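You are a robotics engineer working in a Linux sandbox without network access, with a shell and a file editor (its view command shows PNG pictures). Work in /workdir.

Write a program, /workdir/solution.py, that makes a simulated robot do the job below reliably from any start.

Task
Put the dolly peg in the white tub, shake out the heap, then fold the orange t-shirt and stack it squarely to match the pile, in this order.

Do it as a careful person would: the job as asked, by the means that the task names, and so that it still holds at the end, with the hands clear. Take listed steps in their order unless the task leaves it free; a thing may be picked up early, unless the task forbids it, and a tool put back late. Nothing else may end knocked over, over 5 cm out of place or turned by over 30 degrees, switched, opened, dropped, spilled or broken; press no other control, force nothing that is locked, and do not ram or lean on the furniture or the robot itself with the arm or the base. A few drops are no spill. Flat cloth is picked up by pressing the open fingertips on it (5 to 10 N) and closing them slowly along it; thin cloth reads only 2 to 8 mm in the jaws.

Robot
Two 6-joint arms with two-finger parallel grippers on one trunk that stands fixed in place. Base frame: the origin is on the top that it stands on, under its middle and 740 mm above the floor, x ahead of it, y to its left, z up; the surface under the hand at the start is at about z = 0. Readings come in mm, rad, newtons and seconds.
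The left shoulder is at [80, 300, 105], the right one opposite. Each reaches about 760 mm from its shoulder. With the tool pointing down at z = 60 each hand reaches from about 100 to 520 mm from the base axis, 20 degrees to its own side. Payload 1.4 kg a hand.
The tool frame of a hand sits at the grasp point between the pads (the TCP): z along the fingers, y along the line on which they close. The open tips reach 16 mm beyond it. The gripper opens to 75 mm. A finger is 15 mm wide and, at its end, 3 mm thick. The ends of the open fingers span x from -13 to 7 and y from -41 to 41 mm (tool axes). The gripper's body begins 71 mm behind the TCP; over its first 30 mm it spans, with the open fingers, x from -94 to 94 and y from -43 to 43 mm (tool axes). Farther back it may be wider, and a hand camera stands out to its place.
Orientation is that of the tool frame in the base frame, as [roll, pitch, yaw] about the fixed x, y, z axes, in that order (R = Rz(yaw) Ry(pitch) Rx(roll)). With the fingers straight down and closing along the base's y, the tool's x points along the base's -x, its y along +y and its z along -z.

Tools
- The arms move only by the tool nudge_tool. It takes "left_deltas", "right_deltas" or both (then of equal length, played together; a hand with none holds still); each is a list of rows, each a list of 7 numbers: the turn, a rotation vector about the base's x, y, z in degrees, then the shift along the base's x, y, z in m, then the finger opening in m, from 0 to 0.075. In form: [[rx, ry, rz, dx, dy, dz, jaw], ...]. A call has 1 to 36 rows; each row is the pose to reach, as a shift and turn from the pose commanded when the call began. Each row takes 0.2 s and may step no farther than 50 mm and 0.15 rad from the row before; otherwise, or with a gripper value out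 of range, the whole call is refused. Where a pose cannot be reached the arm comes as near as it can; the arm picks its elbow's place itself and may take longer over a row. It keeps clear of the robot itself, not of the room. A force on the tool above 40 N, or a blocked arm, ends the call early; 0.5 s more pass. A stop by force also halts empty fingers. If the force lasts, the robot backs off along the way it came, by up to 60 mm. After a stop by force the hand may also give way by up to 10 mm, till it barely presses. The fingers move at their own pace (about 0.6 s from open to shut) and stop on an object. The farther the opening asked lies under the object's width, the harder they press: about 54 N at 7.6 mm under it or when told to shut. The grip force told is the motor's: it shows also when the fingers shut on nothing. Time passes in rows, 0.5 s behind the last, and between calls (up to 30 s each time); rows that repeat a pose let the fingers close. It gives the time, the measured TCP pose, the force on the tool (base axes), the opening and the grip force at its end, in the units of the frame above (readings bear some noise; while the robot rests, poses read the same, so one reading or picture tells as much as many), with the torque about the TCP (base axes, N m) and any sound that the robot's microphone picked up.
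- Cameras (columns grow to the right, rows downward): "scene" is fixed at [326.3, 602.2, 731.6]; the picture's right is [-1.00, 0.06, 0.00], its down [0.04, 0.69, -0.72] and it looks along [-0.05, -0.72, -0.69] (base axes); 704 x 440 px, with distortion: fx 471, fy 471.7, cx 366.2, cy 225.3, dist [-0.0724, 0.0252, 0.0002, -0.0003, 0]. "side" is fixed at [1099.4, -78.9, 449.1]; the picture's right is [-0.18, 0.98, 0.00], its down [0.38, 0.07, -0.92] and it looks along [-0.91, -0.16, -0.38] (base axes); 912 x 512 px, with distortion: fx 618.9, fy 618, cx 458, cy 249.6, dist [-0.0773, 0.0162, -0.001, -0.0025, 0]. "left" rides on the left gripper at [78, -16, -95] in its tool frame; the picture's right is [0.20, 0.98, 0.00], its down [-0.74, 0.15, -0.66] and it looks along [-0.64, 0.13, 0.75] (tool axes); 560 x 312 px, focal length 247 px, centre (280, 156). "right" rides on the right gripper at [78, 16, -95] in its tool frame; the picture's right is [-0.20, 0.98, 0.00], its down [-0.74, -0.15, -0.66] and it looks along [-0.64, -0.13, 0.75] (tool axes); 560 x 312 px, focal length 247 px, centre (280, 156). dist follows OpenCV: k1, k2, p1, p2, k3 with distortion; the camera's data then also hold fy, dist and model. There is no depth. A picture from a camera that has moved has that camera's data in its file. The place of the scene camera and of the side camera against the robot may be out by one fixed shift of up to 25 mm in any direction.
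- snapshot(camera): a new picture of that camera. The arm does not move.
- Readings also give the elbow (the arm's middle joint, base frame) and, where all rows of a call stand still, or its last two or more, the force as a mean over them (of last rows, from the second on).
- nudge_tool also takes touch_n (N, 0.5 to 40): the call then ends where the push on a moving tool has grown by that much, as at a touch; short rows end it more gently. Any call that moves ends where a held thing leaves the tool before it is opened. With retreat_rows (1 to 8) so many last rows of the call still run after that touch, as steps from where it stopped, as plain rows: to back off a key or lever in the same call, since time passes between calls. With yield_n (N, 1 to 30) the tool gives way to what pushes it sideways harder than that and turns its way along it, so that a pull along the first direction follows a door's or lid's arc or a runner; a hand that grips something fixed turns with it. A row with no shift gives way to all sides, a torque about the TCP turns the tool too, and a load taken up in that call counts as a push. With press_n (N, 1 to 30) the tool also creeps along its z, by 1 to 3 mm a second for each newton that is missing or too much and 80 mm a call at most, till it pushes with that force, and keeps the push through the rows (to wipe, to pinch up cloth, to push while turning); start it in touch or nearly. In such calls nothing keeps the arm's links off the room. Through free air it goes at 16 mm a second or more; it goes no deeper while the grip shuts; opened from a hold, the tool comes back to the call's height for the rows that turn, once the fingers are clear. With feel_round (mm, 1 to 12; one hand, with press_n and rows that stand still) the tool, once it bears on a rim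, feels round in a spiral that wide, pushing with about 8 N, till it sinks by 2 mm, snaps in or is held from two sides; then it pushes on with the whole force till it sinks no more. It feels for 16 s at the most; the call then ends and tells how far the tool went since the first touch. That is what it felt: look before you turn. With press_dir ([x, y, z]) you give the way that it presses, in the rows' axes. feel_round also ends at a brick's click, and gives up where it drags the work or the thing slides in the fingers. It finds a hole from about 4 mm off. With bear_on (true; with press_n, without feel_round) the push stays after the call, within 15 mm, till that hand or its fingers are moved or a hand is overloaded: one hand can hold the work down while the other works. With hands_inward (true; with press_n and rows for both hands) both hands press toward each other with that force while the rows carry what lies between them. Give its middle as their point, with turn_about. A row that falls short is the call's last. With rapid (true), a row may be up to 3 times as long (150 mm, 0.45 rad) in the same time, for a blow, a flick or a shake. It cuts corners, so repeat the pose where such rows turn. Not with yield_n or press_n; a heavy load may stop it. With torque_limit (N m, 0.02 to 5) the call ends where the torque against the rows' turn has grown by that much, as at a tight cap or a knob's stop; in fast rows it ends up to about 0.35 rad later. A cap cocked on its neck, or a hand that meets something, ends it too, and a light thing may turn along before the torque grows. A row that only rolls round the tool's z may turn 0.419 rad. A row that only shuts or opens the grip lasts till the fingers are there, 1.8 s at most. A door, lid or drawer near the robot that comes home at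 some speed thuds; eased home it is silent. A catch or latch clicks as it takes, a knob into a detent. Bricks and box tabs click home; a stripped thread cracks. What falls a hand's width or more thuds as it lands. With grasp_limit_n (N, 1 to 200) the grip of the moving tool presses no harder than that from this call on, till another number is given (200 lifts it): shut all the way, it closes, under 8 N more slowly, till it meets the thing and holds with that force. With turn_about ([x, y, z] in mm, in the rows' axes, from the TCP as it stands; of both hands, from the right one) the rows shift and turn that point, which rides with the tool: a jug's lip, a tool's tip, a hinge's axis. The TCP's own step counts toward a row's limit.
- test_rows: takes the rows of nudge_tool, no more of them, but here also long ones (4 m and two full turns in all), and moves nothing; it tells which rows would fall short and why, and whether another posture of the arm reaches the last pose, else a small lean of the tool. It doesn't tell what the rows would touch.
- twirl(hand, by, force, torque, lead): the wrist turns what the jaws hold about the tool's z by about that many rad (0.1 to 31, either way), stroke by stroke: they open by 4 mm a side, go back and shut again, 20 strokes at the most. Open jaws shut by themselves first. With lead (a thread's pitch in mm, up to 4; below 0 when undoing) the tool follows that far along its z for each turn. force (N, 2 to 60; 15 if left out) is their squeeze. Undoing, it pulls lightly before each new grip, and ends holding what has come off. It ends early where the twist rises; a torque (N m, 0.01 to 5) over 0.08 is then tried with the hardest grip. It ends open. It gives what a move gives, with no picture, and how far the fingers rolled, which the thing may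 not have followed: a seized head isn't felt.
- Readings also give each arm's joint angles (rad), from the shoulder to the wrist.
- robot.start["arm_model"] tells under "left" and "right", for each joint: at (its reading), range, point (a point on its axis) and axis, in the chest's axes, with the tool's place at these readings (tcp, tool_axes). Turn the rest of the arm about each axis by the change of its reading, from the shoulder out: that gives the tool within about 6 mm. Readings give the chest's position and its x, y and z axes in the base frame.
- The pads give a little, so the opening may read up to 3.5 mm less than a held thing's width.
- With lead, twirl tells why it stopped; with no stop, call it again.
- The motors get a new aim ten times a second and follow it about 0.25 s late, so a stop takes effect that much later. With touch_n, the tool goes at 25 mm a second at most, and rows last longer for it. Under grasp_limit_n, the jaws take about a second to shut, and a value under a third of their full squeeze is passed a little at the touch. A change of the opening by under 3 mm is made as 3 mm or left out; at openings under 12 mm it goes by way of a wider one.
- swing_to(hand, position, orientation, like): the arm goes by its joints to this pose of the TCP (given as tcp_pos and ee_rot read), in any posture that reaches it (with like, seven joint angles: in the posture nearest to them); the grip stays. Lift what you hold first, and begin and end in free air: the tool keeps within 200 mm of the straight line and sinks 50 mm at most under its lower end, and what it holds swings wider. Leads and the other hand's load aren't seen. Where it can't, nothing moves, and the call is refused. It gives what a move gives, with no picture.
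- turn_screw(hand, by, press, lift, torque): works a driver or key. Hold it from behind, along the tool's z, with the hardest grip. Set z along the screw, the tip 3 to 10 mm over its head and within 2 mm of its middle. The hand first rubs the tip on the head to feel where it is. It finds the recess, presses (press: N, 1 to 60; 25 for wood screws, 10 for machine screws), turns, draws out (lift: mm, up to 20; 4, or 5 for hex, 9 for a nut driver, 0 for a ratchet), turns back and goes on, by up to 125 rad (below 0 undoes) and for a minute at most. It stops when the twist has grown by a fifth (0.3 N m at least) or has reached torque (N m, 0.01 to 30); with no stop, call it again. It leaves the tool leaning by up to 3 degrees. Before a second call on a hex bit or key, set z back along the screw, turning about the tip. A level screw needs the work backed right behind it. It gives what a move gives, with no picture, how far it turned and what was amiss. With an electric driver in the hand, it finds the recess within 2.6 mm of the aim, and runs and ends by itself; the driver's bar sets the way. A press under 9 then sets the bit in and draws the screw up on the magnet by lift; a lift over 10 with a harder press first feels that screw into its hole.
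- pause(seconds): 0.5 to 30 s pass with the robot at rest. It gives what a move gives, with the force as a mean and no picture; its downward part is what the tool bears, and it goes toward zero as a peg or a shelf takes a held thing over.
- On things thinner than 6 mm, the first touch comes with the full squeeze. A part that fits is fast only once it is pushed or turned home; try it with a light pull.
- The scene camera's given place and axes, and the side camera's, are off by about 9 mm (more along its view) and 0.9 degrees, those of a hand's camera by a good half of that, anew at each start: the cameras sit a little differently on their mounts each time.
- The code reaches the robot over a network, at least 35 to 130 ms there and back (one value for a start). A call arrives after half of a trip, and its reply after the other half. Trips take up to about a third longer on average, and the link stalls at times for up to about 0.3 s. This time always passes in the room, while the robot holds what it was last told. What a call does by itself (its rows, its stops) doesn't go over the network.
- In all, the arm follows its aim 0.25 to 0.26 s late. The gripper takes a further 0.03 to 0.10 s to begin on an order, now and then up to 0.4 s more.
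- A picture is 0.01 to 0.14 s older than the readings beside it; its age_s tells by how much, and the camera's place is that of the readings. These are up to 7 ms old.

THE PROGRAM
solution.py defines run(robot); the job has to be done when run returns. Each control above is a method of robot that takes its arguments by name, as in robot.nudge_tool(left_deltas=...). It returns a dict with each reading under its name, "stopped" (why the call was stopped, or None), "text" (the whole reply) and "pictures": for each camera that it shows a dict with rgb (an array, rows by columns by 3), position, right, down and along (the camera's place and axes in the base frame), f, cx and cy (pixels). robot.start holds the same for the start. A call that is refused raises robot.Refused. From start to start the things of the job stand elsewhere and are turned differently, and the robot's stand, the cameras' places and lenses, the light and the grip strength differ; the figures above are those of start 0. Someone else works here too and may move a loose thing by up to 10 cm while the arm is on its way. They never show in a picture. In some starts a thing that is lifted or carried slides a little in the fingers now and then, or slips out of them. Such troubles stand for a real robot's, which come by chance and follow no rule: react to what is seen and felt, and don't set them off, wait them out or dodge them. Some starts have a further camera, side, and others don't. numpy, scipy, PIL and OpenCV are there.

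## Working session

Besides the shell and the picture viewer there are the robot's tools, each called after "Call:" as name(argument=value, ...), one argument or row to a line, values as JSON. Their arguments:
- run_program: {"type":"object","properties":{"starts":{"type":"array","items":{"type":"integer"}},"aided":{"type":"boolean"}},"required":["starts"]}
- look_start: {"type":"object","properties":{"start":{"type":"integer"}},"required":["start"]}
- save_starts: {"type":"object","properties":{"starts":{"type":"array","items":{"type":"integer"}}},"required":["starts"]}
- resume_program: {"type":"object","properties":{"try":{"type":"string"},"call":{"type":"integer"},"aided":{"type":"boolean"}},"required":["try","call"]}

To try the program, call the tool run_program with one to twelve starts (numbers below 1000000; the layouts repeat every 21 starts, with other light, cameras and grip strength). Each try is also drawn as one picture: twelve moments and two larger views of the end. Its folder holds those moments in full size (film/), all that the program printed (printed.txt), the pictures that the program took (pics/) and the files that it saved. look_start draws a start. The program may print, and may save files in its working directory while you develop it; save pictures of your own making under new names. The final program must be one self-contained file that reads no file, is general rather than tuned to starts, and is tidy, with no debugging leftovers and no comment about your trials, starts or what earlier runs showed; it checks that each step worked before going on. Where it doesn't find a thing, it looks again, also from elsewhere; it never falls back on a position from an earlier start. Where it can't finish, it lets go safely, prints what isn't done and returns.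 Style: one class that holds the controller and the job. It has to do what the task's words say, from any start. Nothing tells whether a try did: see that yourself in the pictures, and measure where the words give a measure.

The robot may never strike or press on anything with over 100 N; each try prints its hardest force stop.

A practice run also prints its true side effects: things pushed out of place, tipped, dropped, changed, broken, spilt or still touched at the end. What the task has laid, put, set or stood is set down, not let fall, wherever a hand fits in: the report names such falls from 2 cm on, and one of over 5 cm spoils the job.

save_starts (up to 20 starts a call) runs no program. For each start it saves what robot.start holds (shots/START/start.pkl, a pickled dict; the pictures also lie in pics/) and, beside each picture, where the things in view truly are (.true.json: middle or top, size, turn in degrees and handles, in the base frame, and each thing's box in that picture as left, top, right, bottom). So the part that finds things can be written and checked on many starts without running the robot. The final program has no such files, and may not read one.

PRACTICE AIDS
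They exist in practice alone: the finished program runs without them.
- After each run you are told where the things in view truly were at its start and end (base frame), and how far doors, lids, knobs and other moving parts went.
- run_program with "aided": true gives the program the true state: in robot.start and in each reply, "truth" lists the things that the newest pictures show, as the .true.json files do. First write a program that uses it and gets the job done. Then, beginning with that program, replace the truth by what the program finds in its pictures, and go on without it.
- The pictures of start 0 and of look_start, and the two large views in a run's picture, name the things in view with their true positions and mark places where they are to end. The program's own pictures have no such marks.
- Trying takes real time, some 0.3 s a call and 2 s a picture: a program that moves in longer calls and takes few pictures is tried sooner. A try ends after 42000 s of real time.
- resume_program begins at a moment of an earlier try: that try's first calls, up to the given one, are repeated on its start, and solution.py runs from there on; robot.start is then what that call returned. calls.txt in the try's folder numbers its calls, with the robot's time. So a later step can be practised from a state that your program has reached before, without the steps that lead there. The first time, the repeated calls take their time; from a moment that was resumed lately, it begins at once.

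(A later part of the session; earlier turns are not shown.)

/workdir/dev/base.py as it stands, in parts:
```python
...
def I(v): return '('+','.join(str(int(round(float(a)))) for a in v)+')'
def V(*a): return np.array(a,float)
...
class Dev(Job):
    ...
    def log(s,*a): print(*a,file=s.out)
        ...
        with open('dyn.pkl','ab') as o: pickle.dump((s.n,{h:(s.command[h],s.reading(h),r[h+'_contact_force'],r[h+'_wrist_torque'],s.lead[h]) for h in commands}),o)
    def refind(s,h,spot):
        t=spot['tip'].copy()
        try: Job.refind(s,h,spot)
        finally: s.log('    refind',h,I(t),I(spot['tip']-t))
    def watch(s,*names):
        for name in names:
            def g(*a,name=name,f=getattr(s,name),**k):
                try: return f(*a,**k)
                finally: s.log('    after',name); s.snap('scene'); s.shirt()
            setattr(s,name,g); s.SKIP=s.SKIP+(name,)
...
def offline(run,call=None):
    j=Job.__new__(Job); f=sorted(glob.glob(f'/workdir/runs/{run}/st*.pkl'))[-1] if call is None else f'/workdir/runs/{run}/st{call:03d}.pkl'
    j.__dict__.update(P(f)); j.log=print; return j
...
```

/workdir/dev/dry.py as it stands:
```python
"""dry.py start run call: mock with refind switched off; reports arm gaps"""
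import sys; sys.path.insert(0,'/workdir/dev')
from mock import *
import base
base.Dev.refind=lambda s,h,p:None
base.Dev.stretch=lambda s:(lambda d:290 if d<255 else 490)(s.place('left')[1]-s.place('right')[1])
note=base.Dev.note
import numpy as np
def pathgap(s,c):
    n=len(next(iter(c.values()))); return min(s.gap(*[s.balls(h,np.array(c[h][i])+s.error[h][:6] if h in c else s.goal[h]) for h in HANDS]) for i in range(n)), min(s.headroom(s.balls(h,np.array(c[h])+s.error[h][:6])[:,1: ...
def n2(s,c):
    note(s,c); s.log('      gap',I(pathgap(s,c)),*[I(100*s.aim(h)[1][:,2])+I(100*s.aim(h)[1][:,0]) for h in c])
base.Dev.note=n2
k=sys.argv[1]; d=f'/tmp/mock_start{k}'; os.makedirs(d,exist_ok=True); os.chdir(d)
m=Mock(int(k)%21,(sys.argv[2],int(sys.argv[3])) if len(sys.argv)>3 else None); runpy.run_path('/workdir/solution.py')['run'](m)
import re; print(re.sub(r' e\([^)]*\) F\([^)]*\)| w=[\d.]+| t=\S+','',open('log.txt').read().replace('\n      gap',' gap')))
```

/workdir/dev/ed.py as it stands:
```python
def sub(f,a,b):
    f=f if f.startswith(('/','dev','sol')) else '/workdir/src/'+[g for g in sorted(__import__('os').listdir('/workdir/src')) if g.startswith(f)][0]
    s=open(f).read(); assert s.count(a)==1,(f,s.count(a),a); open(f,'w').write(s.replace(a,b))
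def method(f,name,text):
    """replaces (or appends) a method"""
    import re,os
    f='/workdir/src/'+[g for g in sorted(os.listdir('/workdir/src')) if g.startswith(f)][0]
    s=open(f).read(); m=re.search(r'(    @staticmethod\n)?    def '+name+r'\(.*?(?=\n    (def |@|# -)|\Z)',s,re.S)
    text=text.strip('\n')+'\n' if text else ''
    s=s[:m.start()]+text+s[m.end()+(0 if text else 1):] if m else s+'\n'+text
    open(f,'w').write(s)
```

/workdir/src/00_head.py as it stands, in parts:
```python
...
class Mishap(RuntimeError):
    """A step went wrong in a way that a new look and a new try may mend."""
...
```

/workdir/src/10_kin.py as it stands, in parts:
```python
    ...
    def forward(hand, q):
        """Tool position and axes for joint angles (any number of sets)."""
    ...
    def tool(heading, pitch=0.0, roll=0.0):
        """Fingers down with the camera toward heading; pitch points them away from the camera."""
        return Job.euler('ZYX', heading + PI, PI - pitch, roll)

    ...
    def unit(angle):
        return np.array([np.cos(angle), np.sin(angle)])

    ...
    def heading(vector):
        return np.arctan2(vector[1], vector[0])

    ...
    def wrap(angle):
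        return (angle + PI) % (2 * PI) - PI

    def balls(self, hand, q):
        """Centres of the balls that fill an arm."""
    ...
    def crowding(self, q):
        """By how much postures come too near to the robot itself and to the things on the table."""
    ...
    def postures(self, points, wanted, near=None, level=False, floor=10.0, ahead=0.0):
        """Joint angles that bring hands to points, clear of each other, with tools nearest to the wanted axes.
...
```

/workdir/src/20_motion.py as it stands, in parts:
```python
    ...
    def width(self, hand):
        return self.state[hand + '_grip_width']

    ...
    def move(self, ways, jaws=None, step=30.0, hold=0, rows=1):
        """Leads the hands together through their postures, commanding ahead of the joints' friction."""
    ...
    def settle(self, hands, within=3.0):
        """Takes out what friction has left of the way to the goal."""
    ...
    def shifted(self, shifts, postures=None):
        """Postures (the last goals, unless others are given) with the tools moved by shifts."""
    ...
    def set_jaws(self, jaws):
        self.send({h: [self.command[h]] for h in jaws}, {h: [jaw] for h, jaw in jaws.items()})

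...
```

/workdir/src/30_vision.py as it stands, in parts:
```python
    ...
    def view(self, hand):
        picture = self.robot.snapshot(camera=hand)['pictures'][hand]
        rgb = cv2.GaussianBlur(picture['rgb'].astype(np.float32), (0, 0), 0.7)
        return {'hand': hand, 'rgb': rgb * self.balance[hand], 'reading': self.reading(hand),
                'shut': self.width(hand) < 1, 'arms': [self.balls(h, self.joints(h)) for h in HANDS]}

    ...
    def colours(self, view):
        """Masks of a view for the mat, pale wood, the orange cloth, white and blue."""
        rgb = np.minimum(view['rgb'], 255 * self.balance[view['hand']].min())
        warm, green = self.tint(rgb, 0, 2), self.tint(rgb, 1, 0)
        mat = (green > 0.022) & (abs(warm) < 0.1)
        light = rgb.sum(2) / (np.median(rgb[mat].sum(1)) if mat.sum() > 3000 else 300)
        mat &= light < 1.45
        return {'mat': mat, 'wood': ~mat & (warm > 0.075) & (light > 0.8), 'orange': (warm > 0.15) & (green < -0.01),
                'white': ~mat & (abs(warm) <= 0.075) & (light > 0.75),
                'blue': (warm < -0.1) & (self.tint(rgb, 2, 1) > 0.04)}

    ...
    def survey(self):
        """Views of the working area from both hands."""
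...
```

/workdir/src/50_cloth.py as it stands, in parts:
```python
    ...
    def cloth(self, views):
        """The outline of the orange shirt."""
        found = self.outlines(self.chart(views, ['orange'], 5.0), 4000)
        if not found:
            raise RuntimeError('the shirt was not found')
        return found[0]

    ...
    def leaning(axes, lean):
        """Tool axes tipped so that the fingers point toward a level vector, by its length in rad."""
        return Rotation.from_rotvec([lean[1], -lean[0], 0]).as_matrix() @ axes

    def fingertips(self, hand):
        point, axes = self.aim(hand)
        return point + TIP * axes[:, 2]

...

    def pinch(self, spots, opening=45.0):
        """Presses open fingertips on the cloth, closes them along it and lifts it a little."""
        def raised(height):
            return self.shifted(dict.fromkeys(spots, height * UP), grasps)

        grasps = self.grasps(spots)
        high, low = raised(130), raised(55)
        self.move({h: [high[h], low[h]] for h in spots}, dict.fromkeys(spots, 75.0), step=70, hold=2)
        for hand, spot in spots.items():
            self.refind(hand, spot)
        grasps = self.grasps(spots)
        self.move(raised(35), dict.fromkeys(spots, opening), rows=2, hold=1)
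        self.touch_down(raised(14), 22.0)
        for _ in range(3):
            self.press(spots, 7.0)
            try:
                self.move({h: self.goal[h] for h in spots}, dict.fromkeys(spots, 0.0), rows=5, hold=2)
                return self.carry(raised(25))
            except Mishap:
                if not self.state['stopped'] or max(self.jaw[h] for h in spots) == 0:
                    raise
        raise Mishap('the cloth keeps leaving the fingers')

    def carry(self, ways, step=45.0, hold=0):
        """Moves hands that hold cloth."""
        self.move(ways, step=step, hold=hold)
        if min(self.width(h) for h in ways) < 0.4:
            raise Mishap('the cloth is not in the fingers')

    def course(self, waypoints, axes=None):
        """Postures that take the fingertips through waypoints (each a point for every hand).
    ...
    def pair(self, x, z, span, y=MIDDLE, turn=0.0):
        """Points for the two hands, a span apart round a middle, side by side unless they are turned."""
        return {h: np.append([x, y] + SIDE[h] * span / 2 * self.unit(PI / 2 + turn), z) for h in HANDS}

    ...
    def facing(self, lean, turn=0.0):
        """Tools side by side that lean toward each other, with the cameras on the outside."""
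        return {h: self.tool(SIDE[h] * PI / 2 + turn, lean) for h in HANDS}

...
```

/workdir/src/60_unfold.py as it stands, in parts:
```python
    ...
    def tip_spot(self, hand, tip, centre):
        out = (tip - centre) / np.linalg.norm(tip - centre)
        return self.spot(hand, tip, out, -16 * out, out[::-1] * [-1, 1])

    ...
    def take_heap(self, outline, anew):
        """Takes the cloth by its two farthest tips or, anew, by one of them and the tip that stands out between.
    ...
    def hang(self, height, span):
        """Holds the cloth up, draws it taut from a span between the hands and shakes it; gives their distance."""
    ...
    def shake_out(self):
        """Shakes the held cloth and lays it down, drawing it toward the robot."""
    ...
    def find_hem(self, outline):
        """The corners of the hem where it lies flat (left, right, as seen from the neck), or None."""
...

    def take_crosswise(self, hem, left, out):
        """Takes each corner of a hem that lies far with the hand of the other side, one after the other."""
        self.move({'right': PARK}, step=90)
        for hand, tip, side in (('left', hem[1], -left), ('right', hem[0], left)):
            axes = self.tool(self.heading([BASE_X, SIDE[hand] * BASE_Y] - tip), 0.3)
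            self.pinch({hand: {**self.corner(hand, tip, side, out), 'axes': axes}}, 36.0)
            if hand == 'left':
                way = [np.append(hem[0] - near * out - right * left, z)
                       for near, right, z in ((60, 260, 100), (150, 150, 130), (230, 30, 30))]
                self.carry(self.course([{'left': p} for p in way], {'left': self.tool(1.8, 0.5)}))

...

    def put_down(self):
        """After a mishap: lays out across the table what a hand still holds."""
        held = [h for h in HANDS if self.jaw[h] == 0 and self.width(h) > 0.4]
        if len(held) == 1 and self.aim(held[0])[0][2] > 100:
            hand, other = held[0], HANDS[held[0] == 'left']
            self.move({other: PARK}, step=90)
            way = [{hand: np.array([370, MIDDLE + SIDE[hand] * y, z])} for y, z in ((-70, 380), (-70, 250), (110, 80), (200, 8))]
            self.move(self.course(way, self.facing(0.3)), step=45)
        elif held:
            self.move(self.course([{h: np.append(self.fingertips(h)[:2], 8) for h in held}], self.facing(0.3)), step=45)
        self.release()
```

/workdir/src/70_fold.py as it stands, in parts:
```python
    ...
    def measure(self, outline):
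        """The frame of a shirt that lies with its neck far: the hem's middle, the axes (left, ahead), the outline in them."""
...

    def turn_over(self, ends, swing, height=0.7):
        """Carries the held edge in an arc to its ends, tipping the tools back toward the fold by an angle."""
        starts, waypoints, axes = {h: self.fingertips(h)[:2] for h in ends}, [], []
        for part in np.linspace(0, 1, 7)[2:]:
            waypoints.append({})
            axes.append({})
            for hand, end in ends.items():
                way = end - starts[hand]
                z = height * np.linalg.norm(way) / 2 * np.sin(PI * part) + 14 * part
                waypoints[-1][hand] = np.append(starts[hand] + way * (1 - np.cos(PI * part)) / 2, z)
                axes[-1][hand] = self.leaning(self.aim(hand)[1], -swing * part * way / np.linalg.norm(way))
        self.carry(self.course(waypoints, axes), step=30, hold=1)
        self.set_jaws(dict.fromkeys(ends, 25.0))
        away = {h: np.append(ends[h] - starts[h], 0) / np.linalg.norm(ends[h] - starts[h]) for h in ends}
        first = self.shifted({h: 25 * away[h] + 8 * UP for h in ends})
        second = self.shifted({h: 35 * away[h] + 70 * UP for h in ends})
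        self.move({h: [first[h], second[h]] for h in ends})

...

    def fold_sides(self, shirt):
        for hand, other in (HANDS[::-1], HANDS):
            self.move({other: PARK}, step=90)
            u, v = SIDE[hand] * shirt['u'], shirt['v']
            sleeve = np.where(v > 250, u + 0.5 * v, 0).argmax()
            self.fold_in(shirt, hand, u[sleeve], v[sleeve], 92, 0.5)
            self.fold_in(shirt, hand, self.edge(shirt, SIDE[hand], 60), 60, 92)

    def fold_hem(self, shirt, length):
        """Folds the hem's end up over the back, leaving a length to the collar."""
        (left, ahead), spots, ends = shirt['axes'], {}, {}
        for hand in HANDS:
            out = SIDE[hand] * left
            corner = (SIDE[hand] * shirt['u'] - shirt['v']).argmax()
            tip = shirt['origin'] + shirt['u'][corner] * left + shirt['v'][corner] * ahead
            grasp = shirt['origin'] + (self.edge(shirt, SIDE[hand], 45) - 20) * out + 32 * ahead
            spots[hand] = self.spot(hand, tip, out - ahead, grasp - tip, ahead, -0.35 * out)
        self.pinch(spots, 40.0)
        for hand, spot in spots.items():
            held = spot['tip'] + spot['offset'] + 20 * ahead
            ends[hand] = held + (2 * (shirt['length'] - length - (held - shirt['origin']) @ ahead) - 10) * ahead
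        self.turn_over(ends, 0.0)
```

View /workdir/view/a.png

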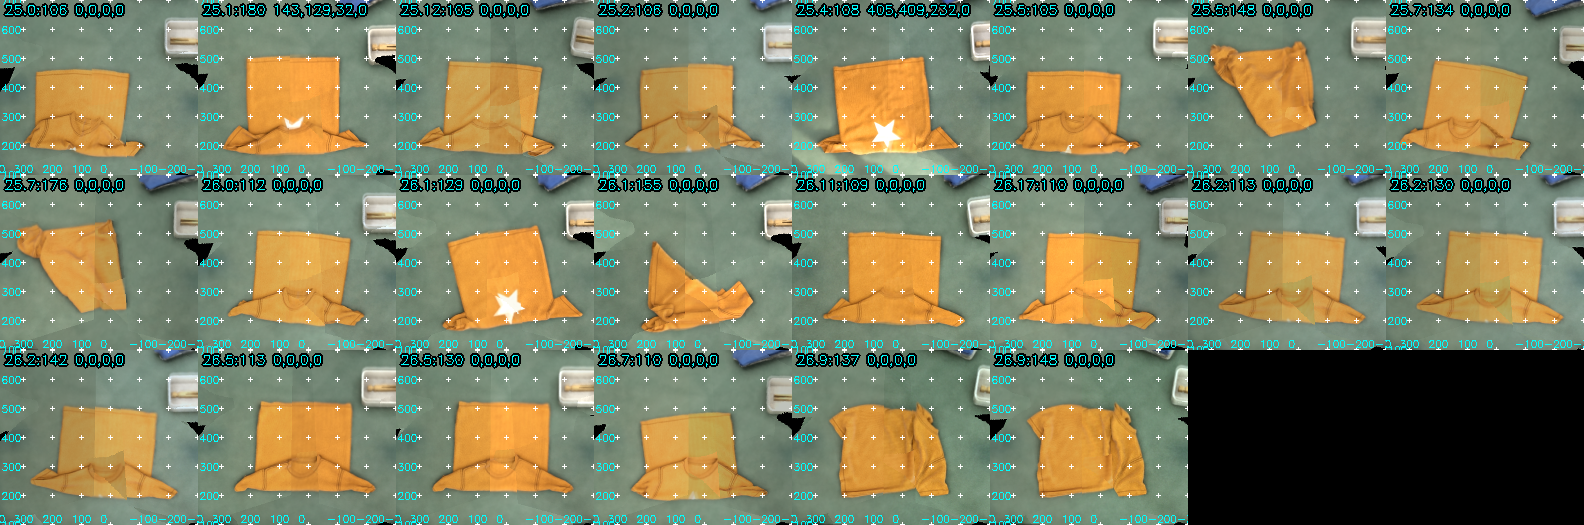

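```bash
cd /workdir; cp -r src /tmp/src_ctx6; cat > /tmp/e.py <<'E'
import sys; sys.path.insert(0,'/workdir/dev')
from ed import *
method('50','spot','''
    @staticmethod
    def spot(tip, out, offset, axes):
        """A grasp at an offset from a tip of the outline; out leads off the cloth there."""
        return {'tip': np.array(tip, float), 'out': out / np.linalg.norm(out), 'offset': offset, 'axes': axes}

    def closing(self, hand, point, line):
        """Upright tool axes that close along a line, with the camera on the side that suits the arm."""
        natural = self.heading(point - [BASE_X, SIDE[hand] * BASE_Y]) + PI - 0.45 * SIDE[hand]
        camera = self.heading(line) + PI / 2
        return self.tool(camera + PI * (np.cos(camera - natural) < 0))
''')
method('50','refind','''
    def rim(self, hand, height=5.0):
        """The points of the shirt's outline that a hand's camera sees."""
        chart = self.chart([self.view(hand)], ['orange'], height)
        rim = (chart > 0.5) & (cv2.dilate(np.uint8(chart <= 0.5), np.ones((3, 3))) > 0)
        return ORIGIN + CELL * np.argwhere(rim)[:, ::-1]

    def refind(self, hand, spot, height):
        """Finds the tip of a spot anew from close by."""
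        points = self.rim(hand, height + 5) - spot['tip']
        points = points[np.linalg.norm(points, axis=1) < 50]
        if len(points) >= 10:
            score = points @ spot['out'] - (points @ spot['out'][::-1].dot(np.diag([-1, 1]))) ** 2 / 80
            shift = points[score > score.max() - 1.5].mean(0)
            if np.linalg.norm(shift) < 45:
                spot['tip'] = spot['tip'] + shift
                return
        raise Mishap('the cloth is not where it was seen')
''')
method('50','grasps','''
    def grasps(self, spots, height):
        return self.postures({h: np.append(s['tip'] + s['offset'], height) for h, s in spots.items()},
                             {h: s['axes'] for h, s in spots.items()}, level=True, ahead=TIP)
''')
sub('50','def pinch(self, spots, opening=45.0):','def pinch(self, spots, opening, height=0.0):')
sub('50','''        def raised(height):
            return self.shifted(dict.fromkeys(spots, height * UP), grasps)

        grasps = self.grasps(spots)''','''        def raised(by):
            return self.shifted(dict.fromkeys(spots, by * UP), grasps)

        grasps = self.grasps(spots, height)''')
sub('50','''            self.refind(hand, spot)
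        grasps = self.grasps(spots)''','''            self.refind(hand, spot, height)
        grasps = self.grasps(spots, height)''')
method('50','release','''
    def release(self, opening=45.0, away=None):
        """Lets go of cloth that the hands have brought down, and leaves it upward or by a level shift for each."""
        away = away or dict.fromkeys(HANDS, np.zeros(2))
        self.move({h: self.goal[h] for h in away}, dict.fromkeys(away, opening), rows=3, hold=1)
        low, high = (self.shifted({h: np.append(part * away[h], z) for h in away}) for part, z in ((0.7, 10), (1, 65)))
        self.move({h: [low[h], high[h]] for h in away})
''')
sub('60',"return self.spot(hand, tip, out, -16 * out, out[::-1] * [-1, 1])","return self.spot(tip, out, -16 * out, self.closing(hand, tip, out[::-1] * [-1, 1]))")
method('60','face_up','''
    @staticmethod
    def corners(outline, out):
        """The corners (left, right, looking outward) of the end of an outline to which out leads."""
        left = out[::-1] * [-1, 1]
        return [outline[(outline @ (out + side * left)).argmax()].astype(float) for side in (1, -1)]

    def face_up(self, views, outline):
        """Whether the star on the shirt's front shows."""
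        inside = cv2.fillPoly(np.zeros(GRID, np.uint8), [np.int32((outline - ORIGIN) / CELL)], 1)
        inside = cv2.distanceTransform(inside, cv2.DIST_L2, 3) * CELL > 30
        stars = [inside & (self.chart([view], ['pale'], 5.0) > 0.5) for view in views]
        return max(star.sum() for star in stars) * CELL ** 2 > 700
''')
sub('30',"""'white': ~mat & (abs(warm) <= 0.075) & (light > 0.75),""","""'white': ~mat & (abs(warm) <= 0.075) & (light > 0.75), 'pale': (warm < 0.13) & (light > 1.15),""")
method('60','corner','''
    def take_corners(self, corners, opening, inward, height=0.0):
        """Takes two corners (left, right, looking outward), with the hands leaning toward each other.

        The grasps lie inward from their edge and from the sides.
        """
        left = (corners[0] - corners[1]) / np.linalg.norm(corners[0] - corners[1])
        out, sides = left[::-1] * [1, -1], [(corners[0], left), (corners[1], -left)]
        lean = 0.25 if np.linalg.norm(corners[0] - corners[1]) > 240 else 0.5
        self.pinch({hand: self.spot(tip, side + out, -inward[0] * out - inward[1] * side, self.tool(self.heading(side), lean))
                    for hand, (tip, side) in zip(HANDS, sides if left @ [0.6, 1] > 0 else sides[::-1])}, opening, height)
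''')
method('60','take_crosswise','')
method('60','spread','''
    def spread(self, sideways):
        """Shakes the shirt by its hem and lays it down, drawing it toward the robot or to the right; gives that way.

        Taken up again from the side, the shirt has changed hands and so comes to lie on its other face.
        """
        span = self.hang(455, 250.0)
        if sideways:
            way = ((345, 75, 455, 0.5), (355, 95, 455, 1.0), (355, 110, 440, 1.5), (355, 110, 300, 1.5),
                   (355, 75, 200, 1.5), (350, -10, 100, 1.5), (345, -65, 30, 1.5), (345, -90, 8, 1.5))
        else:
            way = ((510, 95, 455, 0), (615, 95, 425, 0), (600, 95, 370, 0), (470, 85, 245, 0), (330, 70, 115, 0),
                   (220, 58, 30, 0), (172, MIDDLE, 8, 0))
        self.carry(self.course([self.pair(x, z, span, y, turn) for x, y, z, turn in way],
                               [self.facing(0.3, turn) for *_, turn in way]))
        self.release()
        return self.unit(PI + way[-1][3])
''')
method('60','put_down','''
    def put_down(self):
        """After a mishap: lays out across the table what a hand still holds, and lets go."""
        held = [h for h in HANDS if self.jaw[h] == 0 and self.width(h) > 0.4]
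        try:
            if len(held) == 1 and self.aim(held[0])[0][2] > 100:
                hand, other = held[0], HANDS[held[0] == 'left']
                self.move({other: PARK}, step=90)
                way = [{hand: np.array([370, MIDDLE + SIDE[hand] * y, z])}
                       for y, z in ((-70, 380), (-70, 250), (110, 80), (200, 8))]
                self.move(self.course(way, self.facing(0.3)), step=45)
            elif held:
                self.move(self.course([{h: np.append(self.fingertips(h)[:2], 8) for h in held}]), step=45)
            self.release()
        except Mishap:
            self.set_jaws(dict.fromkeys(HANDS, 45.0))

    def lies_flat(self, outline):
        shirt = self.measure(outline)
        return 280 < shirt['width'] < 340 and shirt['length'] > 385 and cv2.contourArea(outline) > 118000

    def flatten(self):
        """Shakes the shirt out and spreads it until it lies flat on its face with the neck far; gives its outline."""
        drawn, shakes, spreads = None, 0, 0
        for _ in range(14):
            try:
                views = self.survey()
                outline = self.cloth(views)
                neck_far = drawn is not None and drawn[0] < -0.7
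                face_up = neck_far and self.face_up(views, outline)
                if neck_far and not face_up and self.lies_flat(outline):
                    return outline
                hem = self.find_hem(outline) if drawn is None else self.corners(outline, drawn)
                if shakes and spreads < 5 and hem and 240 < np.linalg.norm(hem[0] - hem[1]) < 350:
                    spreads += 1
                    self.take_corners(hem, 36.0, (19, 14))
                    drawn = None
                    drawn = self.spread(face_up)
                else:
                    drawn, spreads = None, 0
                    self.take_heap(outline, shakes % 2)
                    self.shake_out()
                    shakes += 1
            except Mishap:
                self.put_down()
        raise RuntimeError('the shirt did not come to lie flat')
''')
method('70','edge','')
method('70','turn_over','''
    def turn_over(self, ends, swings):
        """Carries the held edge in an arc to its ends, tipping each tool back toward the fold by an angle."""
        starts, waypoints, axes = {h: self.fingertips(h)[:2] for h in ends}, [], []
        for part in np.linspace(0, 1, 7)[2:]:
            waypoints.append({})
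            axes.append({})
            for hand, end in ends.items():
                way = end - starts[hand]
                z = 0.35 * np.linalg.norm(way) * np.sin(PI * part) + 14 * part
                waypoints[-1][hand] = np.append(starts[hand] + way * (1 - np.cos(PI * part)) / 2, z)
                axes[-1][hand] = self.leaning(self.aim(hand)[1], -swings[hand] * part * way / np.linalg.norm(way))
        self.carry(self.course(waypoints, axes), step=30, hold=1)
''')
method('70','fold_in','')
method('70','fold_sides','''
    def fold_side(self, shirt, far):
        """Folds one side over the back: its own hand takes the sleeve, the other one the edge near the hem."""
        near = HANDS[far == 'left']
        out, ahead = shirt['axes'] * [[SIDE[far]], [1]]
        u, v = SIDE[far] * shirt['u'], shirt['v']
        sleeve, seam = (shirt['origin'] + u[i] * out + v[i] * ahead
                        for i in (np.where(v > 250, u + 0.5 * v, 0).argmax(), np.where(abs(v - 80) < 4, u, 0).argmax()))
        spots = {far: self.spot(sleeve, out + 0.5 * ahead, -22 * out - 15 * ahead, self.closing(far, sleeve, out)),
                 near: self.spot(seam, out, -14 * out, self.tool(self.heading(-out), 0.5))}
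        self.pinch(spots, 30.0)
        ends = {}
        for hand, taken, line in ((far, 15, 94), (near, 7, 86)):
            held = spots[hand]['tip'] + spots[hand]['offset'] - taken * out
            ends[hand] = held - (2 * ((held - shirt['origin']) @ out - line) - 8) * out
        self.turn_over(ends, {far: 0.7, near: 0.0})
        self.check_fold(shirt, far)
        self.release(25.0, dict.fromkeys(HANDS, -35 * out))
''')
method('70','fold_hem','''
    def fold_hem(self, outline, length):
        """Folds the hem's end of the strip up over the back, leaving a length to the collar."""
        ahead = self.unit(self.wrap(2 * self.box(outline)['along']) / 2)
        self.take_corners(self.corners(outline, -ahead), 32.0, (22, 18))
        line, ends = (outline @ ahead).max() - length, {}
        for hand in HANDS:
            held = self.fingertips(hand)[:2] + 16 * ahead
            ends[hand] = held + (2 * (line - held @ ahead) - 10) * ahead
        self.turn_over(ends, dict.fromkeys(HANDS, 0.0))
        self.release(25.0, dict.fromkeys(HANDS, 35 * ahead))

    def take_fold(self, outline, out, height=0.0):
        """Takes the folded shirt by the corners of its fold; gives the distance of the hands."""
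        self.take_corners(self.corners(outline, out), 46.0, (15, 22), height)
        return np.linalg.norm(self.fingertips('left') - self.fingertips('right'))

    def draw_near(self, outline):
        """Slides the folded shirt toward the robot, which makes room for the pile."""
        span = self.take_fold(outline, self.unit(PI))
        self.carry(self.course([self.pair(x, z, span, y) for x, y, z in ((260, 25, 22), (165, 10, 18), (140, 10, 10))],
                               self.facing(0.5)), step=30)
        self.release(40.0, dict.fromkeys(HANDS, np.array([-15.0, 0])))

    def lay_on(self, pile, span):
        """Lifts the held fold until the shirt hangs, and draws it over the pile's collar end to its far edge."""
        turn = self.wrap(pile['along'] - PI)
        edge = pile['centre'] + pile['length'] / 2 * self.unit(pile['along'])
        x, y = np.mean([self.fingertips(h)[:2] for h in HANDS], 0)
        way = [self.pair(0.6 * x + 130, 130, span, y), self.pair(0.3 * x + 220, 270, span, y)]
        axes = [self.facing(0.55)] * 2
        last = pile['length'] - 14
        for along, z, lean in ((-70, 238, 0), (0, 238, 0), (75, 205, 0), (140, 145, 0), (last - 25, 88, -0.2), (last, 62, -0.4)):
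            x, y = edge + along * self.unit(turn)
            way.append(self.pair(x, z, span, y, turn))
            axes.append({h: self.leaning(a, lean * self.unit(turn)) for h, a in self.facing(0.55, turn).items()})
        self.carry(self.course(way, axes), step=25, hold=1)
        self.settle(HANDS)
        self.release(35.0, {h: 25 * self.unit(turn) + 15 * self.unit(turn + SIDE[h] * PI / 2) for h in HANDS})
''')
E
python3 /tmp/e.py; python3 - <<'E'
import re
s=open('/workdir/dev/base.py').read()
s=s.replace("def refind(s,h,spot):","def refind(s,h,spot,z):").replace("Job.refind(s,h,spot)","Job.refind(s,h,spot,z)")
s=s.replace("    def watch(s,*names):","""    def put_down(s): s.log('MISHAP',sys.exc_info()[1]); print(s.n,sys.exc_info()[1]); Job.put_down(s)
    def watch(s,*names):""")
open('/workdir/dev/base.py','w').write(s)
s=open('/workdir/dev/dry.py').read().replace("lambda s,h,p:None","lambda s,h,p,z:None"); open('/workdir/dev/dry.py','w').write(s)
E
cat > solution.py <<'E'
import sys; sys.path.insert(0,'/workdir/dev')
from base import *
class D(Dev):
    def check_fold(s,shirt,far):
        for h in HANDS: s.view(h)
def run(robot):
    j=D(robot,('015_start1',150))
    try:
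        o=j.cloth(j.survey()); s=j.measure(o)
        j.take_corners(j.corners(o,j.unit(PI)),36.,(19,14)); d=j.spread(True); j.survey()
        j.take_corners([V(180,-105),V(495,-110)][::-1],36.,(19,14)); j.spread(False); j.survey()
        for h in HANDS[::-1]: j.fold_side(s,h); j.survey()
        o=np.float32([[140,-30],[140,150],[580,150],[580,-30]])
        j.fold_hem(o,225); j.survey()
        j.draw_near(np.float32([[355,-30],[355,150],[580,150],[580,-30]])); j.survey()
        j.blocks['pile']=p={'centre':V(505,10),'along':PI-0.1,'length':229,'width':189,'height':42}
        j.lay_on(p,j.take_fold(np.float32([[125,-80],[125,105],[350,105],[350,-80]]),j.unit(PI)))
    except RuntimeError as e: print(e)
E
python3 dev/dry.py 1 015_start1 150 2>&1 | grep -v -E 'survey|press<|touch_down|refind' | cut -c1-170
```

```text
Traceback (most recent call last):
  File "/workdir/dev/dry.py", line 15, in <module>
    m=Mock(int(k)%21,(sys.argv[2],int(sys.argv[3])) if len(sys.argv)>3 else None); runpy.run_path('/workdir/solution.py')['run'](m)
                                                                                   ~~~~~~~~~~~~~~~~~~~~~~~~~~~~~~~~~~~~~~~~~~~~~^^^
  File "/workdir/solution.py", line 10, in run
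  File "job", line 890, in spread
  File "job", line 716, in carry
  File "job", line 280, in move
  File "/workdir/dev/base.py", line 36, in send
    try: Job.send(s,commands,jaws,**o)
         ~~~~~~~~^^^^^^^^^^^^^^^^^^^^^
  File "job", line 238, in send
  File "/workdir/dev/base.py", line 16, in call
    j=s.job; r=getattr(s.r,name)(**kw); j.n+=1; j.truth=r.get('truth') or j.truth
               ~~~~~~~~~~~~~~~~~^^^^^^
  File "/workdir/dev/mock.py", line 26, in nudge_tool
    q,m=Job.inverse(h,*b); assert m>-0.16,(h,i,b[0],q); a=b; assert 'rapid' not in kw
                                  ^^^^^^^
AssertionError: ('left', 5, array([203.97, 297.06, 456.77]), array([-2.97, -0.85,  2.44,  3.64,  1.71,  1.53]))
```

```bash
cd /workdir; cat > /tmp/t.py <<'E'
import sys; sys.path.insert(0,'/workdir/dev')
from base import *
j=offline('015_start1',150)
def show(ways):
    for i in range(len(ways['left'])):
        q={h:ways[h][i] for h in HANDS}
        print(*[(h[0],q[h].round(2).tolist(),I(100*j.forward(h,q[h])[1][:,2]),I(100*j.forward(h,q[h])[1][:,0])) for h in HANDS],round(float(j.gap(*[j.balls(h,q[h]) for h in HANDS]))),round(float(j.crowding(q))))
j.goal=j.postures(j.pair(330,455,290),j.facing(0.3),ahead=TIP); show({h:[j.goal[h]] for h in HANDS})
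for way in (((345, 75, 455, 0.5), (355, 95, 455, 1.0), (355, 110, 440, 1.5), (355, 110, 300, 1.5),(355, 75, 200, 1.5), (350, -10, 100, 1.5), (345, -65, 30, 1.5), (345, -90, 8, 1.5)),
  ((360, 40, 440, 0.5), (380, 40, 420, 1.0), (385, 60, 380, 1.4), (375, 90, 280, 1.5),(360, 70, 195, 1.5), (350, -10, 100, 1.5), (345, -65, 30, 1.5), (345, -90, 8, 1.5))):
    show(j.course([j.pair(x, z, 290, y, turn) for x, y, z, turn in way],[j.facing(0.3, turn) for *_, turn in way])); print()
E
python3 /tmp/t.py
```

```text
Traceback (most recent call last):
  File "/tmp/t.py", line 8, in <module>
    j.goal=j.postures(j.pair(330,455,290),j.facing(0.3),ahead=TIP); show({h:[j.goal[h]] for h in HANDS})
           ~~~~~~~~~~^^^^^^^^^^^^^^^^^^^^^^^^^^^^^^^^^^^^^^^^^^^^^
  File "job", line 199, in postures
  File "job", line 165, in crowding
  File "job", line 167, in <genexpr>
  File "job", line 155, in headroom
AttributeError: 'Job' object has no attribute 'blocks'
```

```bash
cd /workdir; sed -i "s/^j=offline('015_start1',150)/j=offline('015_start1',150); j.blocks={}/" /tmp/t.py; python3 /tmp/t.py; grep -c "def flatten" src/60*; grep -c "def lay_on" src/70*
```

```text
('l', [0.31, -0.19, 0.84, 1.41, 1.29, -1.02], '(73,-52,-45)', '(21,79,-57)') ('r', [0.61, 0.04, 0.59, 1.41, 1.32, -0.74], '(56,70,-44)', '(22,-64,-73)') 236 0
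('l', [0.44, -0.34, 0.91, 1.41, 1.45, -0.63], '(77,-50,-40)', '(1,64,-77)') ('r', [0.57, 0.21, 0.57, 1.25, 1.24, -1.28], '(55,73,-41)', '(61,-68,-39)') 233 0
('l', [0.66, -0.39, 0.93, 1.41, 1.59, -0.05], '(75,-55,-37)', '(-26,27,-93)') ('r', [0.59, 0.38, 0.57, 0.98, 1.16, -1.59], '(49,81,-32)', '(83,-55,-12)') 203 0
('l', [0.81, -0.36, 0.98, 1.41, 1.63, 0.62], '(66,-61,-44)', '(-65,-16,-74)') ('r', [0.64, 0.52, 0.59, 0.74, 1.04, -1.89], '(36,90,-24)', '(93,-33,17)') 166 0
('l', [0.84, -0.41, 1.45, 1.41, 1.69, 0.71], '(50,-39,-77)', '(-84,-2,-54)') ('r', [0.69, 0.65, 0.57, 1.07, 1.19, -1.94], '(31,73,-61)', '(93,-36,5)') 147 0
('l', [0.96, -0.15, 1.59, 1.41, 1.74, 0.83], '(30,-13,-94)', '(-95,7,-31)') ('r', [0.66, 0.76, 0.57, 1.28, 1.24, -1.94], '(18,56,-81)', '(91,-42,-8)') 94 0
('l', [1.12, 0.08, 1.78, 1.05, 1.79, 1.06], '(29,-12,-95)', '(-95,2,-30)') ('r', [0.59, 0.81, 0.74, 1.41, 1.39, -1.94], '(5,25,-97)', '(83,-55,-10)') 40 0
('l', [1.29, 0.18, 1.99, 0.61, 1.99, 1.17], '(48,-20,-85)', '(-87,-1,-49)') ('r', [0.5, 0.87, 0.88, 1.41, 1.4, -1.94], '(-9,14,-99)', '(75,-64,-16)') 40 0
('l', [1.32, 0.29, 1.96, 0.52, 2.02, 1.2], '(51,-21,-84)', '(-86,-2,-51)') ('r', [0.47, 0.9, 0.92, 1.41, 1.45, -1.94], '(-13,7,-99)', '(73,-67,-14)') 41 0

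('l', [0.44, -0.24, 0.88, 1.41, 1.33, -0.52], '(67,-58,-45)', '(-7,56,-82)') ('r', [0.43, 0.22, 0.56, 1.31, 1.14, -1.28], '(54,71,-45)', '(55,-70,-45)') 241 0
('l', [0.67, -0.23, 0.92, 1.41, 1.48, 0.08], '(61,-60,-51)', '(-46,26,-85)') ('r', [0.45, 0.39, 0.57, 1.14, 1.09, -1.77], '(50,75,-44)', '(82,-57,-5)') 196 0
('l', [0.84, -0.22, 1.06, 1.41, 1.66, 0.61], '(58,-51,-63)', '(-75,-3,-67)') ('r', [0.56, 0.53, 0.57, 1.0, 1.15, -1.93], '(45,76,-46)', '(88,-46,11)') 158 0
('l', [0.81, -0.27, 1.42, 1.41, 1.64, 0.67], '(43,-35,-83)', '(-88,4,-47)') ('r', [0.64, 0.68, 0.56, 1.09, 1.2, -1.94], '(32,69,-64)', '(92,-40,2)') 128 0
('l', [0.94, -0.11, 1.58, 1.41, 1.73, 0.88], '(28,-12,-95)', '(-96,2,-28)') ('r', [0.66, 0.76, 0.58, 1.27, 1.28, -1.94], '(21,52,-83)', '(90,-44,-5)') 81 0
('l', [1.13, 0.07, 1.78, 1.05, 1.79, 1.08], '(30,-11,-95)', '(-95,0,-30)') ('r', [0.58, 0.8, 0.76, 1.4, 1.37, -1.94], '(4,27,-96)', '(83,-55,-11)') 43 0
('l', [1.28, 0.17, 2.0, 0.61, 1.97, 1.28], '(46,-20,-86)', '(-89,-12,-45)') ('r', [0.51, 0.85, 0.91, 1.39, 1.41, -1.94], '(-8,14,-99)', '(76,-63,-15)') 41 0
('l', [1.21, 0.26, 1.98, 0.5, 1.77, 1.18], '(32,-29,-90)', '(-95,-7,-32)') ('r', [0.49, 0.73, 1.22, 1.15, 1.49, -1.94], '(0,9,-100)', '(76,-65,-6)') 41 0

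1
1
```

```bash
cd /workdir; python3 - <<'E'
import sys; sys.path.insert(0,'/workdir/dev')
from ed import *
sub('60','''((345, 75, 455, 0.5), (355, 95, 455, 1.0), (355, 110, 440, 1.5), (355, 110, 300, 1.5),
                   (355, 75, 200, 1.5), (350, -10, 100, 1.5), (345, -65, 30, 1.5), (345, -90, 8, 1.5))''',
'''((360, 50, 445, 0.5), (375, 60, 430, 1.0), (380, 85, 390, 1.45), (375, 115, 290, 1.5),
                   (360, 100, 200, 1.5), (350, 20, 105, 1.5), (345, -40, 30, 1.5), (345, -65, 8, 1.5))''')
sub('dev/dry.py','d<255','d<300')
E
python3 dev/dry.py 1 015_start1 150 2>&1 | grep -v -E 'survey|press<|touch_down|refind|shake<' | cut -c1-170
```

```text
low right (189,-76,3) 2
low right (189,-76,3) 2
low left (480,-97,-24) -4
low right (189,-77,-12) -12
low left (480,-97,-24) -4
low left (480,-97,-24) -4
low left (480,-97,-24) -4
low left (480,-97,-24) -4
low left (480,-97,-24) -4
low left (480,-97,-24) -4
low left (480,-97,-24) -4
low right (189,-77,-12) -12
low right (189,-77,-12) -12
low right (189,-77,-12) -12
low right (189,-77,-12) -12
low right (189,-77,-12) -12
low right (189,-77,-12) -12
low right (189,-77,-12) -12
low left (209,-67,-21) -1
low left (209,-67,-21) -1
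low left (209,-67,-21) -1
low left (209,-67,-21) -1
low left (209,-67,-21) -1
low left (209,-67,-21) -1
low left (209,-67,-21) -1
low left (209,-67,-21) -1
low right (222,221,5) 2
low right (222,220,-1) -5
low right (222,220,-1) -5
low left (467,271,-19) 1
low right (222,220,-21) -25
low right (222,219,-40) -44
low left (467,271,-19) 1
low left (467,271,-19) 1
low left (467,271,-19) 1
low left (467,271,-19) 1
low left (467,271,-19) 1
low left (467,271,-19) 1
low left (467,271,-19) 1
low right (222,219,-40) -44
low right (222,219,-40) -44
low right (222,219,-40) -44
low right (222,219,-40) -44
low right (222,219,-40) -44
low right (222,219,-40) -44
low right (222,219,-40) -44
low right (166,-13,-17) 0
low right (166,-13,-17) 0
low right (166,-13,-17) 0
low right (166,-13,-17) 0
low right (166,-13,-17) 0
low right (166,-13,-17) 0
low right (166,-13,-17) 0
low right (166,-13,-17) 0
low left (376,135,-18) 0
low right (377,-11,-27) -7
low left (376,135,-18) 0
low left (376,135,-18) 0
low left (376,135,-18) 0
low left (376,135,-18) 0
low left (376,135,-18) 0
low left (376,135,-18) 0
low left (376,135,-18) 0
low right (377,-11,-27) -7
low right (377,-11,-27) -7
low right (377,-11,-27) -7
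low right (377,-11,-27) -7
low right (377,-11,-27) -7
low right (377,-11,-27) -7
low right (377,-11,-27) -7
[157] send<pinch  |l (187,207,68) |r (196,-69,63) gap (77,100,14) (1,-25,-97)(-4,97,-25) (-1,25,-97)(4,-97,-25)
[158] send<pinch  |l (186,208,44) |r (196,-70,43) gap (81,100,18) (1,-25,-97)(-4,97,-25) (-1,25,-97)(4,-97,-25)
[160] send<press  |l (184,209,-9) |r (195,-71,-14) gap (84,100,5) (1,-25,-97)(-4,97,-25) (-1,25,-97)(4,-97,-25)
[161] send<pinch  |l (184,209,-9) |r (195,-71,-14) gap (84,100,5) (1,-25,-97)(-4,97,-25) (-1,25,-97)(4,-97,-25)
[162] send<pinch  |l (185,208,47) |r (196,-70,48) gap (82,100,10) (1,-25,-97)(-4,97,-25) (-1,25,-97)(4,-97,-25)
[163] send<hang  |l (319,188,459) |r (322,-81,458) gap (87,100,43) (70,-55,-46)(27,79,-54) (53,73,-43)(25,-62,-74)
[164] send<shake  |l (319,188,459) |r (322,-81,458) gap (203,100,172) (70,-55,-46)(27,79,-54) (53,73,-43)(25,-62,-74)
[165] send<spread  |l (196,-63,24) |r (495,-81,13) gap (34,100,92) (47,-18,-86)(-88,-5,-47) (-12,12,-99)(75,-64,-17)
[166] send<release  |l (196,-63,24) |r (495,-81,13) gap (39,100,146) (47,-18,-86)(-88,-5,-47) (-12,12,-99)(75,-64,-17)
[167] send<release  |l (193,-51,95) |r (487,-80,91) gap (38,100,148) (48,-23,-84)(-87,-7,-48) (-1,17,-99)(75,-65,-12)
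[168] send<rise  |l (191,-48,178) |r (490,-78,182) gap (54,100,165) (49,-30,-82)(-87,-9,-49) (14,26,-96)(77,-64,-6)
[175] send<pinch  |l (477,-93,56) |r (188,-88,61) gap (47,100,101) (44,7,-89)(85,30,44) (61,9,-78)(-78,-8,-62)
[176] send<pinch  |l (475,-91,44) |r (185,-87,42) gap (45,100,97) (42,9,-90)(86,28,43) (62,8,-78)(-77,-8,-63)
[178] send<press  |l (476,-92,-28) |r (185,-89,-16) gap (46,100,74) (40,12,-91)(87,28,41) (62,7,-78)(-78,-8,-62)
[179] send<pinch  |l (476,-92,-28) |r (185,-89,-16) gap (46,100,74) (40,12,-91)(87,28,41) (62,7,-78)(-78,-8,-62)
[180] send<pinch  |l (475,-90,51) |r (186,-86,45) gap (43,100,89) (42,9,-90)(86,29,43) (63,9,-77)(-77,-7,-64)
[181] send<hang  |l (311,197,466) |r (326,-76,468) gap (56,100,66) (68,-57,-46)(32,80,-51) (58,69,-44)(20,-64,-74)
[182] send<shake  |l (319,188,459) |r (321,-81,458) gap (198,100,164) (68,-57,-46)(32,80,-51) (58,69,-44)(20,-64,-74)
[183] send<spread  |l (175,205,21) |r (174,-94,23) gap (104,100,6) (-7,-31,-95)(0,95,-31) (-7,26,-96)(1,-96,-26)
[184] send<release  |l (175,205,21) |r (174,-94,23) gap (129,100,6) (-7,-31,-95)(0,95,-31) (-7,26,-96)(1,-96,-26)
[185] send<release  |l (172,208,94) |r (173,-96,96) gap (125,100,11) (-7,-31,-95)(0,95,-31) (-7,26,-96)(1,-96,-26)
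[186] send<rise  |l (170,209,175) |r (171,-98,177) gap (134,100,39) (6,-36,-93)(-2,93,-36) (-5,30,-95)(0,-95,-30)
[193] send<pinch  |r (486,-139,64) |l (205,-65,60) gap (44,100,126) (10,2,-99)(-99,6,-10) (-2,-51,-86)(2,86,-51)
[194] send<pinch  |r (489,-139,49) |l (204,-65,40) gap (53,100,149) (6,2,-100)(-100,8,-6) (-2,-49,-87)(3,87,-49)
[196] send<press  |r (495,-135,-3) |l (205,-62,-27) gap (59,100,142) (1,0,-100)(-100,5,-1) (-2,-48,-88)(4,88,-48)
[197] send<pinch  |r (495,-135,-3) |l (205,-62,-27) gap (59,100,142) (1,0,-100)(-100,5,-1) (-2,-48,-88)(4,88,-48)
[198] send<pinch  |r (489,-137,52) |l (206,-65,48) gap (49,100,147) (5,1,-100)(-100,5,-5) (-2,-49,-87)(4,87,-49)
[199] send<turn_over  |r (494,67,26) |l (213,50,20) gap (38,100,74) (53,-8,-84)(-85,-4,-53) (2,-52,-85)(4,85,-52)
[202] send<release  |l (213,50,20) |r (494,67,26) gap (38,100,74) (2,-52,-85)(4,85,-52) (53,-8,-84)(-85,-4,-53)
[203] send<release  |l (213,85,100) |r (495,103,109) gap (47,100,48) (5,-54,-84)(3,84,-53) (64,5,-77)(-77,2,-64)
[204] send<rise  |l (211,87,177) |r (494,98,187) gap (58,100,57) (7,-56,-82)(3,83,-56) (72,13,-68)(-69,5,-72)
[211] send<pinch  |l (464,269,61) |r (220,212,56) gap (32,100,130) (23,-3,-97)(-97,-2,-23) (-4,71,-71)(2,-71,-71)
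[212] send<pinch  |l (464,268,41) |r (220,211,36) gap (40,100,145) (22,-2,-98)(-98,-3,-21) (-3,69,-72)(2,-72,-69)
[214] send<press  |l (462,269,-24) |r (219,209,-46) gap (50,100,163) (17,0,-99)(-99,-2,-17) (-3,66,-75)(4,-75,-66)
[215] send<pinch  |l (462,269,-24) |r (219,209,-46) gap (59,100,166) (17,0,-99)(-99,-2,-17) (-3,66,-75)(4,-75,-66)
[216] send<pinch  |l (463,269,51) |r (220,212,48) gap (39,100,140) (19,-1,-98)(-98,-1,-19) (-3,69,-72)(3,-72,-69)
[217] send<turn_over  |l (454,70,30) |r (213,106,21) gap (36,100,128) (37,22,-90)(-93,11,-36) (10,73,-68)(-2,-68,-74)
[220] send<release  |l (454,70,30) |r (213,106,21) gap (42,100,133) (37,22,-90)(-93,11,-36) (10,73,-68)(-2,-68,-74)
[221] send<release  |l (448,38,105) |r (217,69,98) gap (38,100,122) (44,16,-88)(-90,12,-43) (13,74,-66)(-1,-66,-75)
[222] send<rise  |l (447,39,181) |r (210,69,179) gap (41,100,140) (53,10,-84)(-85,12,-52) (14,78,-61)(0,-61,-79)
[229] send<pinch  |l (166,139,67) |r (164,-21,61) gap (38,100,2) (-3,-49,-87)(5,87,-49) (0,53,-85)(0,-85,-53)
[230] send<pinch  |l (164,141,42) |r (163,-21,41) gap (43,100,3) (-3,-49,-87)(5,87,-49) (0,53,-85)(0,-85,-53)
[232] send<press  |l (163,142,-15) |r (163,-23,-21) gap (47,100,8) (-3,-49,-87)(5,87,-49) (0,53,-85)(0,-85,-53)
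[233] send<pinch  |l (163,142,-15) |r (163,-23,-21) gap (47,100,8) (-3,-49,-87)(5,87,-49) (0,53,-85)(0,-85,-53)
[234] send<pinch  |l (164,141,45) |r (164,-20,46) gap (40,100,3) (-3,-49,-87)(5,87,-49) (0,53,-85)(0,-85,-53)
[235] send<turn_over  |l (532,138,27) |r (523,-20,26) gap (36,100,14) (2,-51,-86)(5,86,-51) (6,54,-84)(1,-84,-54)
[236] send<release  |l (532,138,27) |r (523,-20,26) gap (51,100,214) (2,-51,-86)(5,86,-51) (6,54,-84)(1,-84,-54)
[237] send<release  |l (563,139,104) |r (561,-24,96) gap (52,100,222) (14,-54,-83)(7,84,-53) (18,59,-79)(5,-81,-59)
[238] send<rise  |l (552,142,181) |r (554,-27,181) gap (72,100,231) (24,-56,-80)(9,83,-55) (27,63,-73)(10,-77,-63)
[245] send<pinch  |l (371,137,59) |r (371,-16,58) gap (33,100,78) (1,-52,-85)(-1,85,-52) (-1,52,-86)(2,-86,-52)
[246] send<pinch  |l (370,137,39) |r (371,-16,38) gap (37,100,151) (1,-52,-85)(-1,85,-52) (-1,52,-86)(2,-86,-52)
[248] send<press  |l (369,138,-24) |r (369,-18,-30) gap (39,100,139) (1,-52,-85)(-1,85,-52) (-1,52,-86)(2,-86,-52)
[249] send<pinch  |l (369,138,-24) |r (369,-18,-30) gap (39,100,139) (1,-52,-85)(-1,85,-52) (-1,52,-86)(2,-86,-52)
[250] send<pinch  |l (371,137,47) |r (371,-16,48) gap (36,100,147) (1,-52,-85)(-1,85,-52) (-1,52,-86)(2,-86,-52)
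[251] send<draw_near  |l (142,85,23) |r (142,-66,23) gap (31,100,7) (-5,-52,-85)(1,86,-52) (-5,53,-85)(0,-85,-53)
[252] send<release  |l (142,85,23) |r (142,-66,23) gap (42,100,7) (-5,-52,-85)(1,86,-52) (-5,53,-85)(0,-85,-53)
[253] send<release  |l (122,86,96) |r (124,-67,96) gap (38,100,-11) (-11,-49,-86)(14,85,-50) (-9,54,-84)(5,-84,-54)
[254] send<rise  |l (122,87,171) |r (124,-68,171) gap (34,100,21) (-11,-49,-86)(14,85,-50) (-9,54,-84)(5,-84,-54)
[261] send<pinch  |l (140,90,63) |r (140,-64,69) gap (35,100,3) (-7,-49,-87)(12,86,-50) (0,54,-84)(2,-84,-54)
[262] send<pinch  |l (141,90,48) |r (140,-67,42) gap (44,100,-1) (-4,-52,-85)(11,84,-53) (1,52,-85)(0,-85,-52)
[264] send<press  |l (140,93,-17) |r (141,-69,-18) gap (43,100,14) (0,-49,-87)(-1,87,-49) (1,52,-86)(-1,-85,-52)
[265] send<pinch  |l (140,93,-17) |r (141,-69,-18) gap (43,100,14) (0,-49,-87)(-1,87,-49) (1,52,-86)(-1,-85,-52)
[266] send<pinch  |l (139,90,46) |r (142,-67,45) gap (40,100,-1) (-3,-53,-85)(8,85,-53) (1,53,-85)(-2,-85,-53)
[267] send<lay_on  |l (616,80,74) |r (600,-79,70) gap (37,59,3) (20,-71,-67)(-8,67,-74) (21,65,-73)(-21,-69,-69)
[268] send<settle  |l (602,82,72) |r (587,-82,73) gap (102,61,236) (20,-71,-67)(-8,67,-74) (21,65,-73)(-21,-69,-69)
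[269] send<release  |l (602,82,72) |r (587,-82,73) gap (102,61,236) (20,-71,-67)(-8,67,-74) (21,65,-73)(-21,-69,-69)
[270] send<release  |l (639,99,142) |r (623,-97,157) gap (139,75,236) (37,-73,-58)(-5,61,-79) (34,70,-63)(-16,-61,-77)
```

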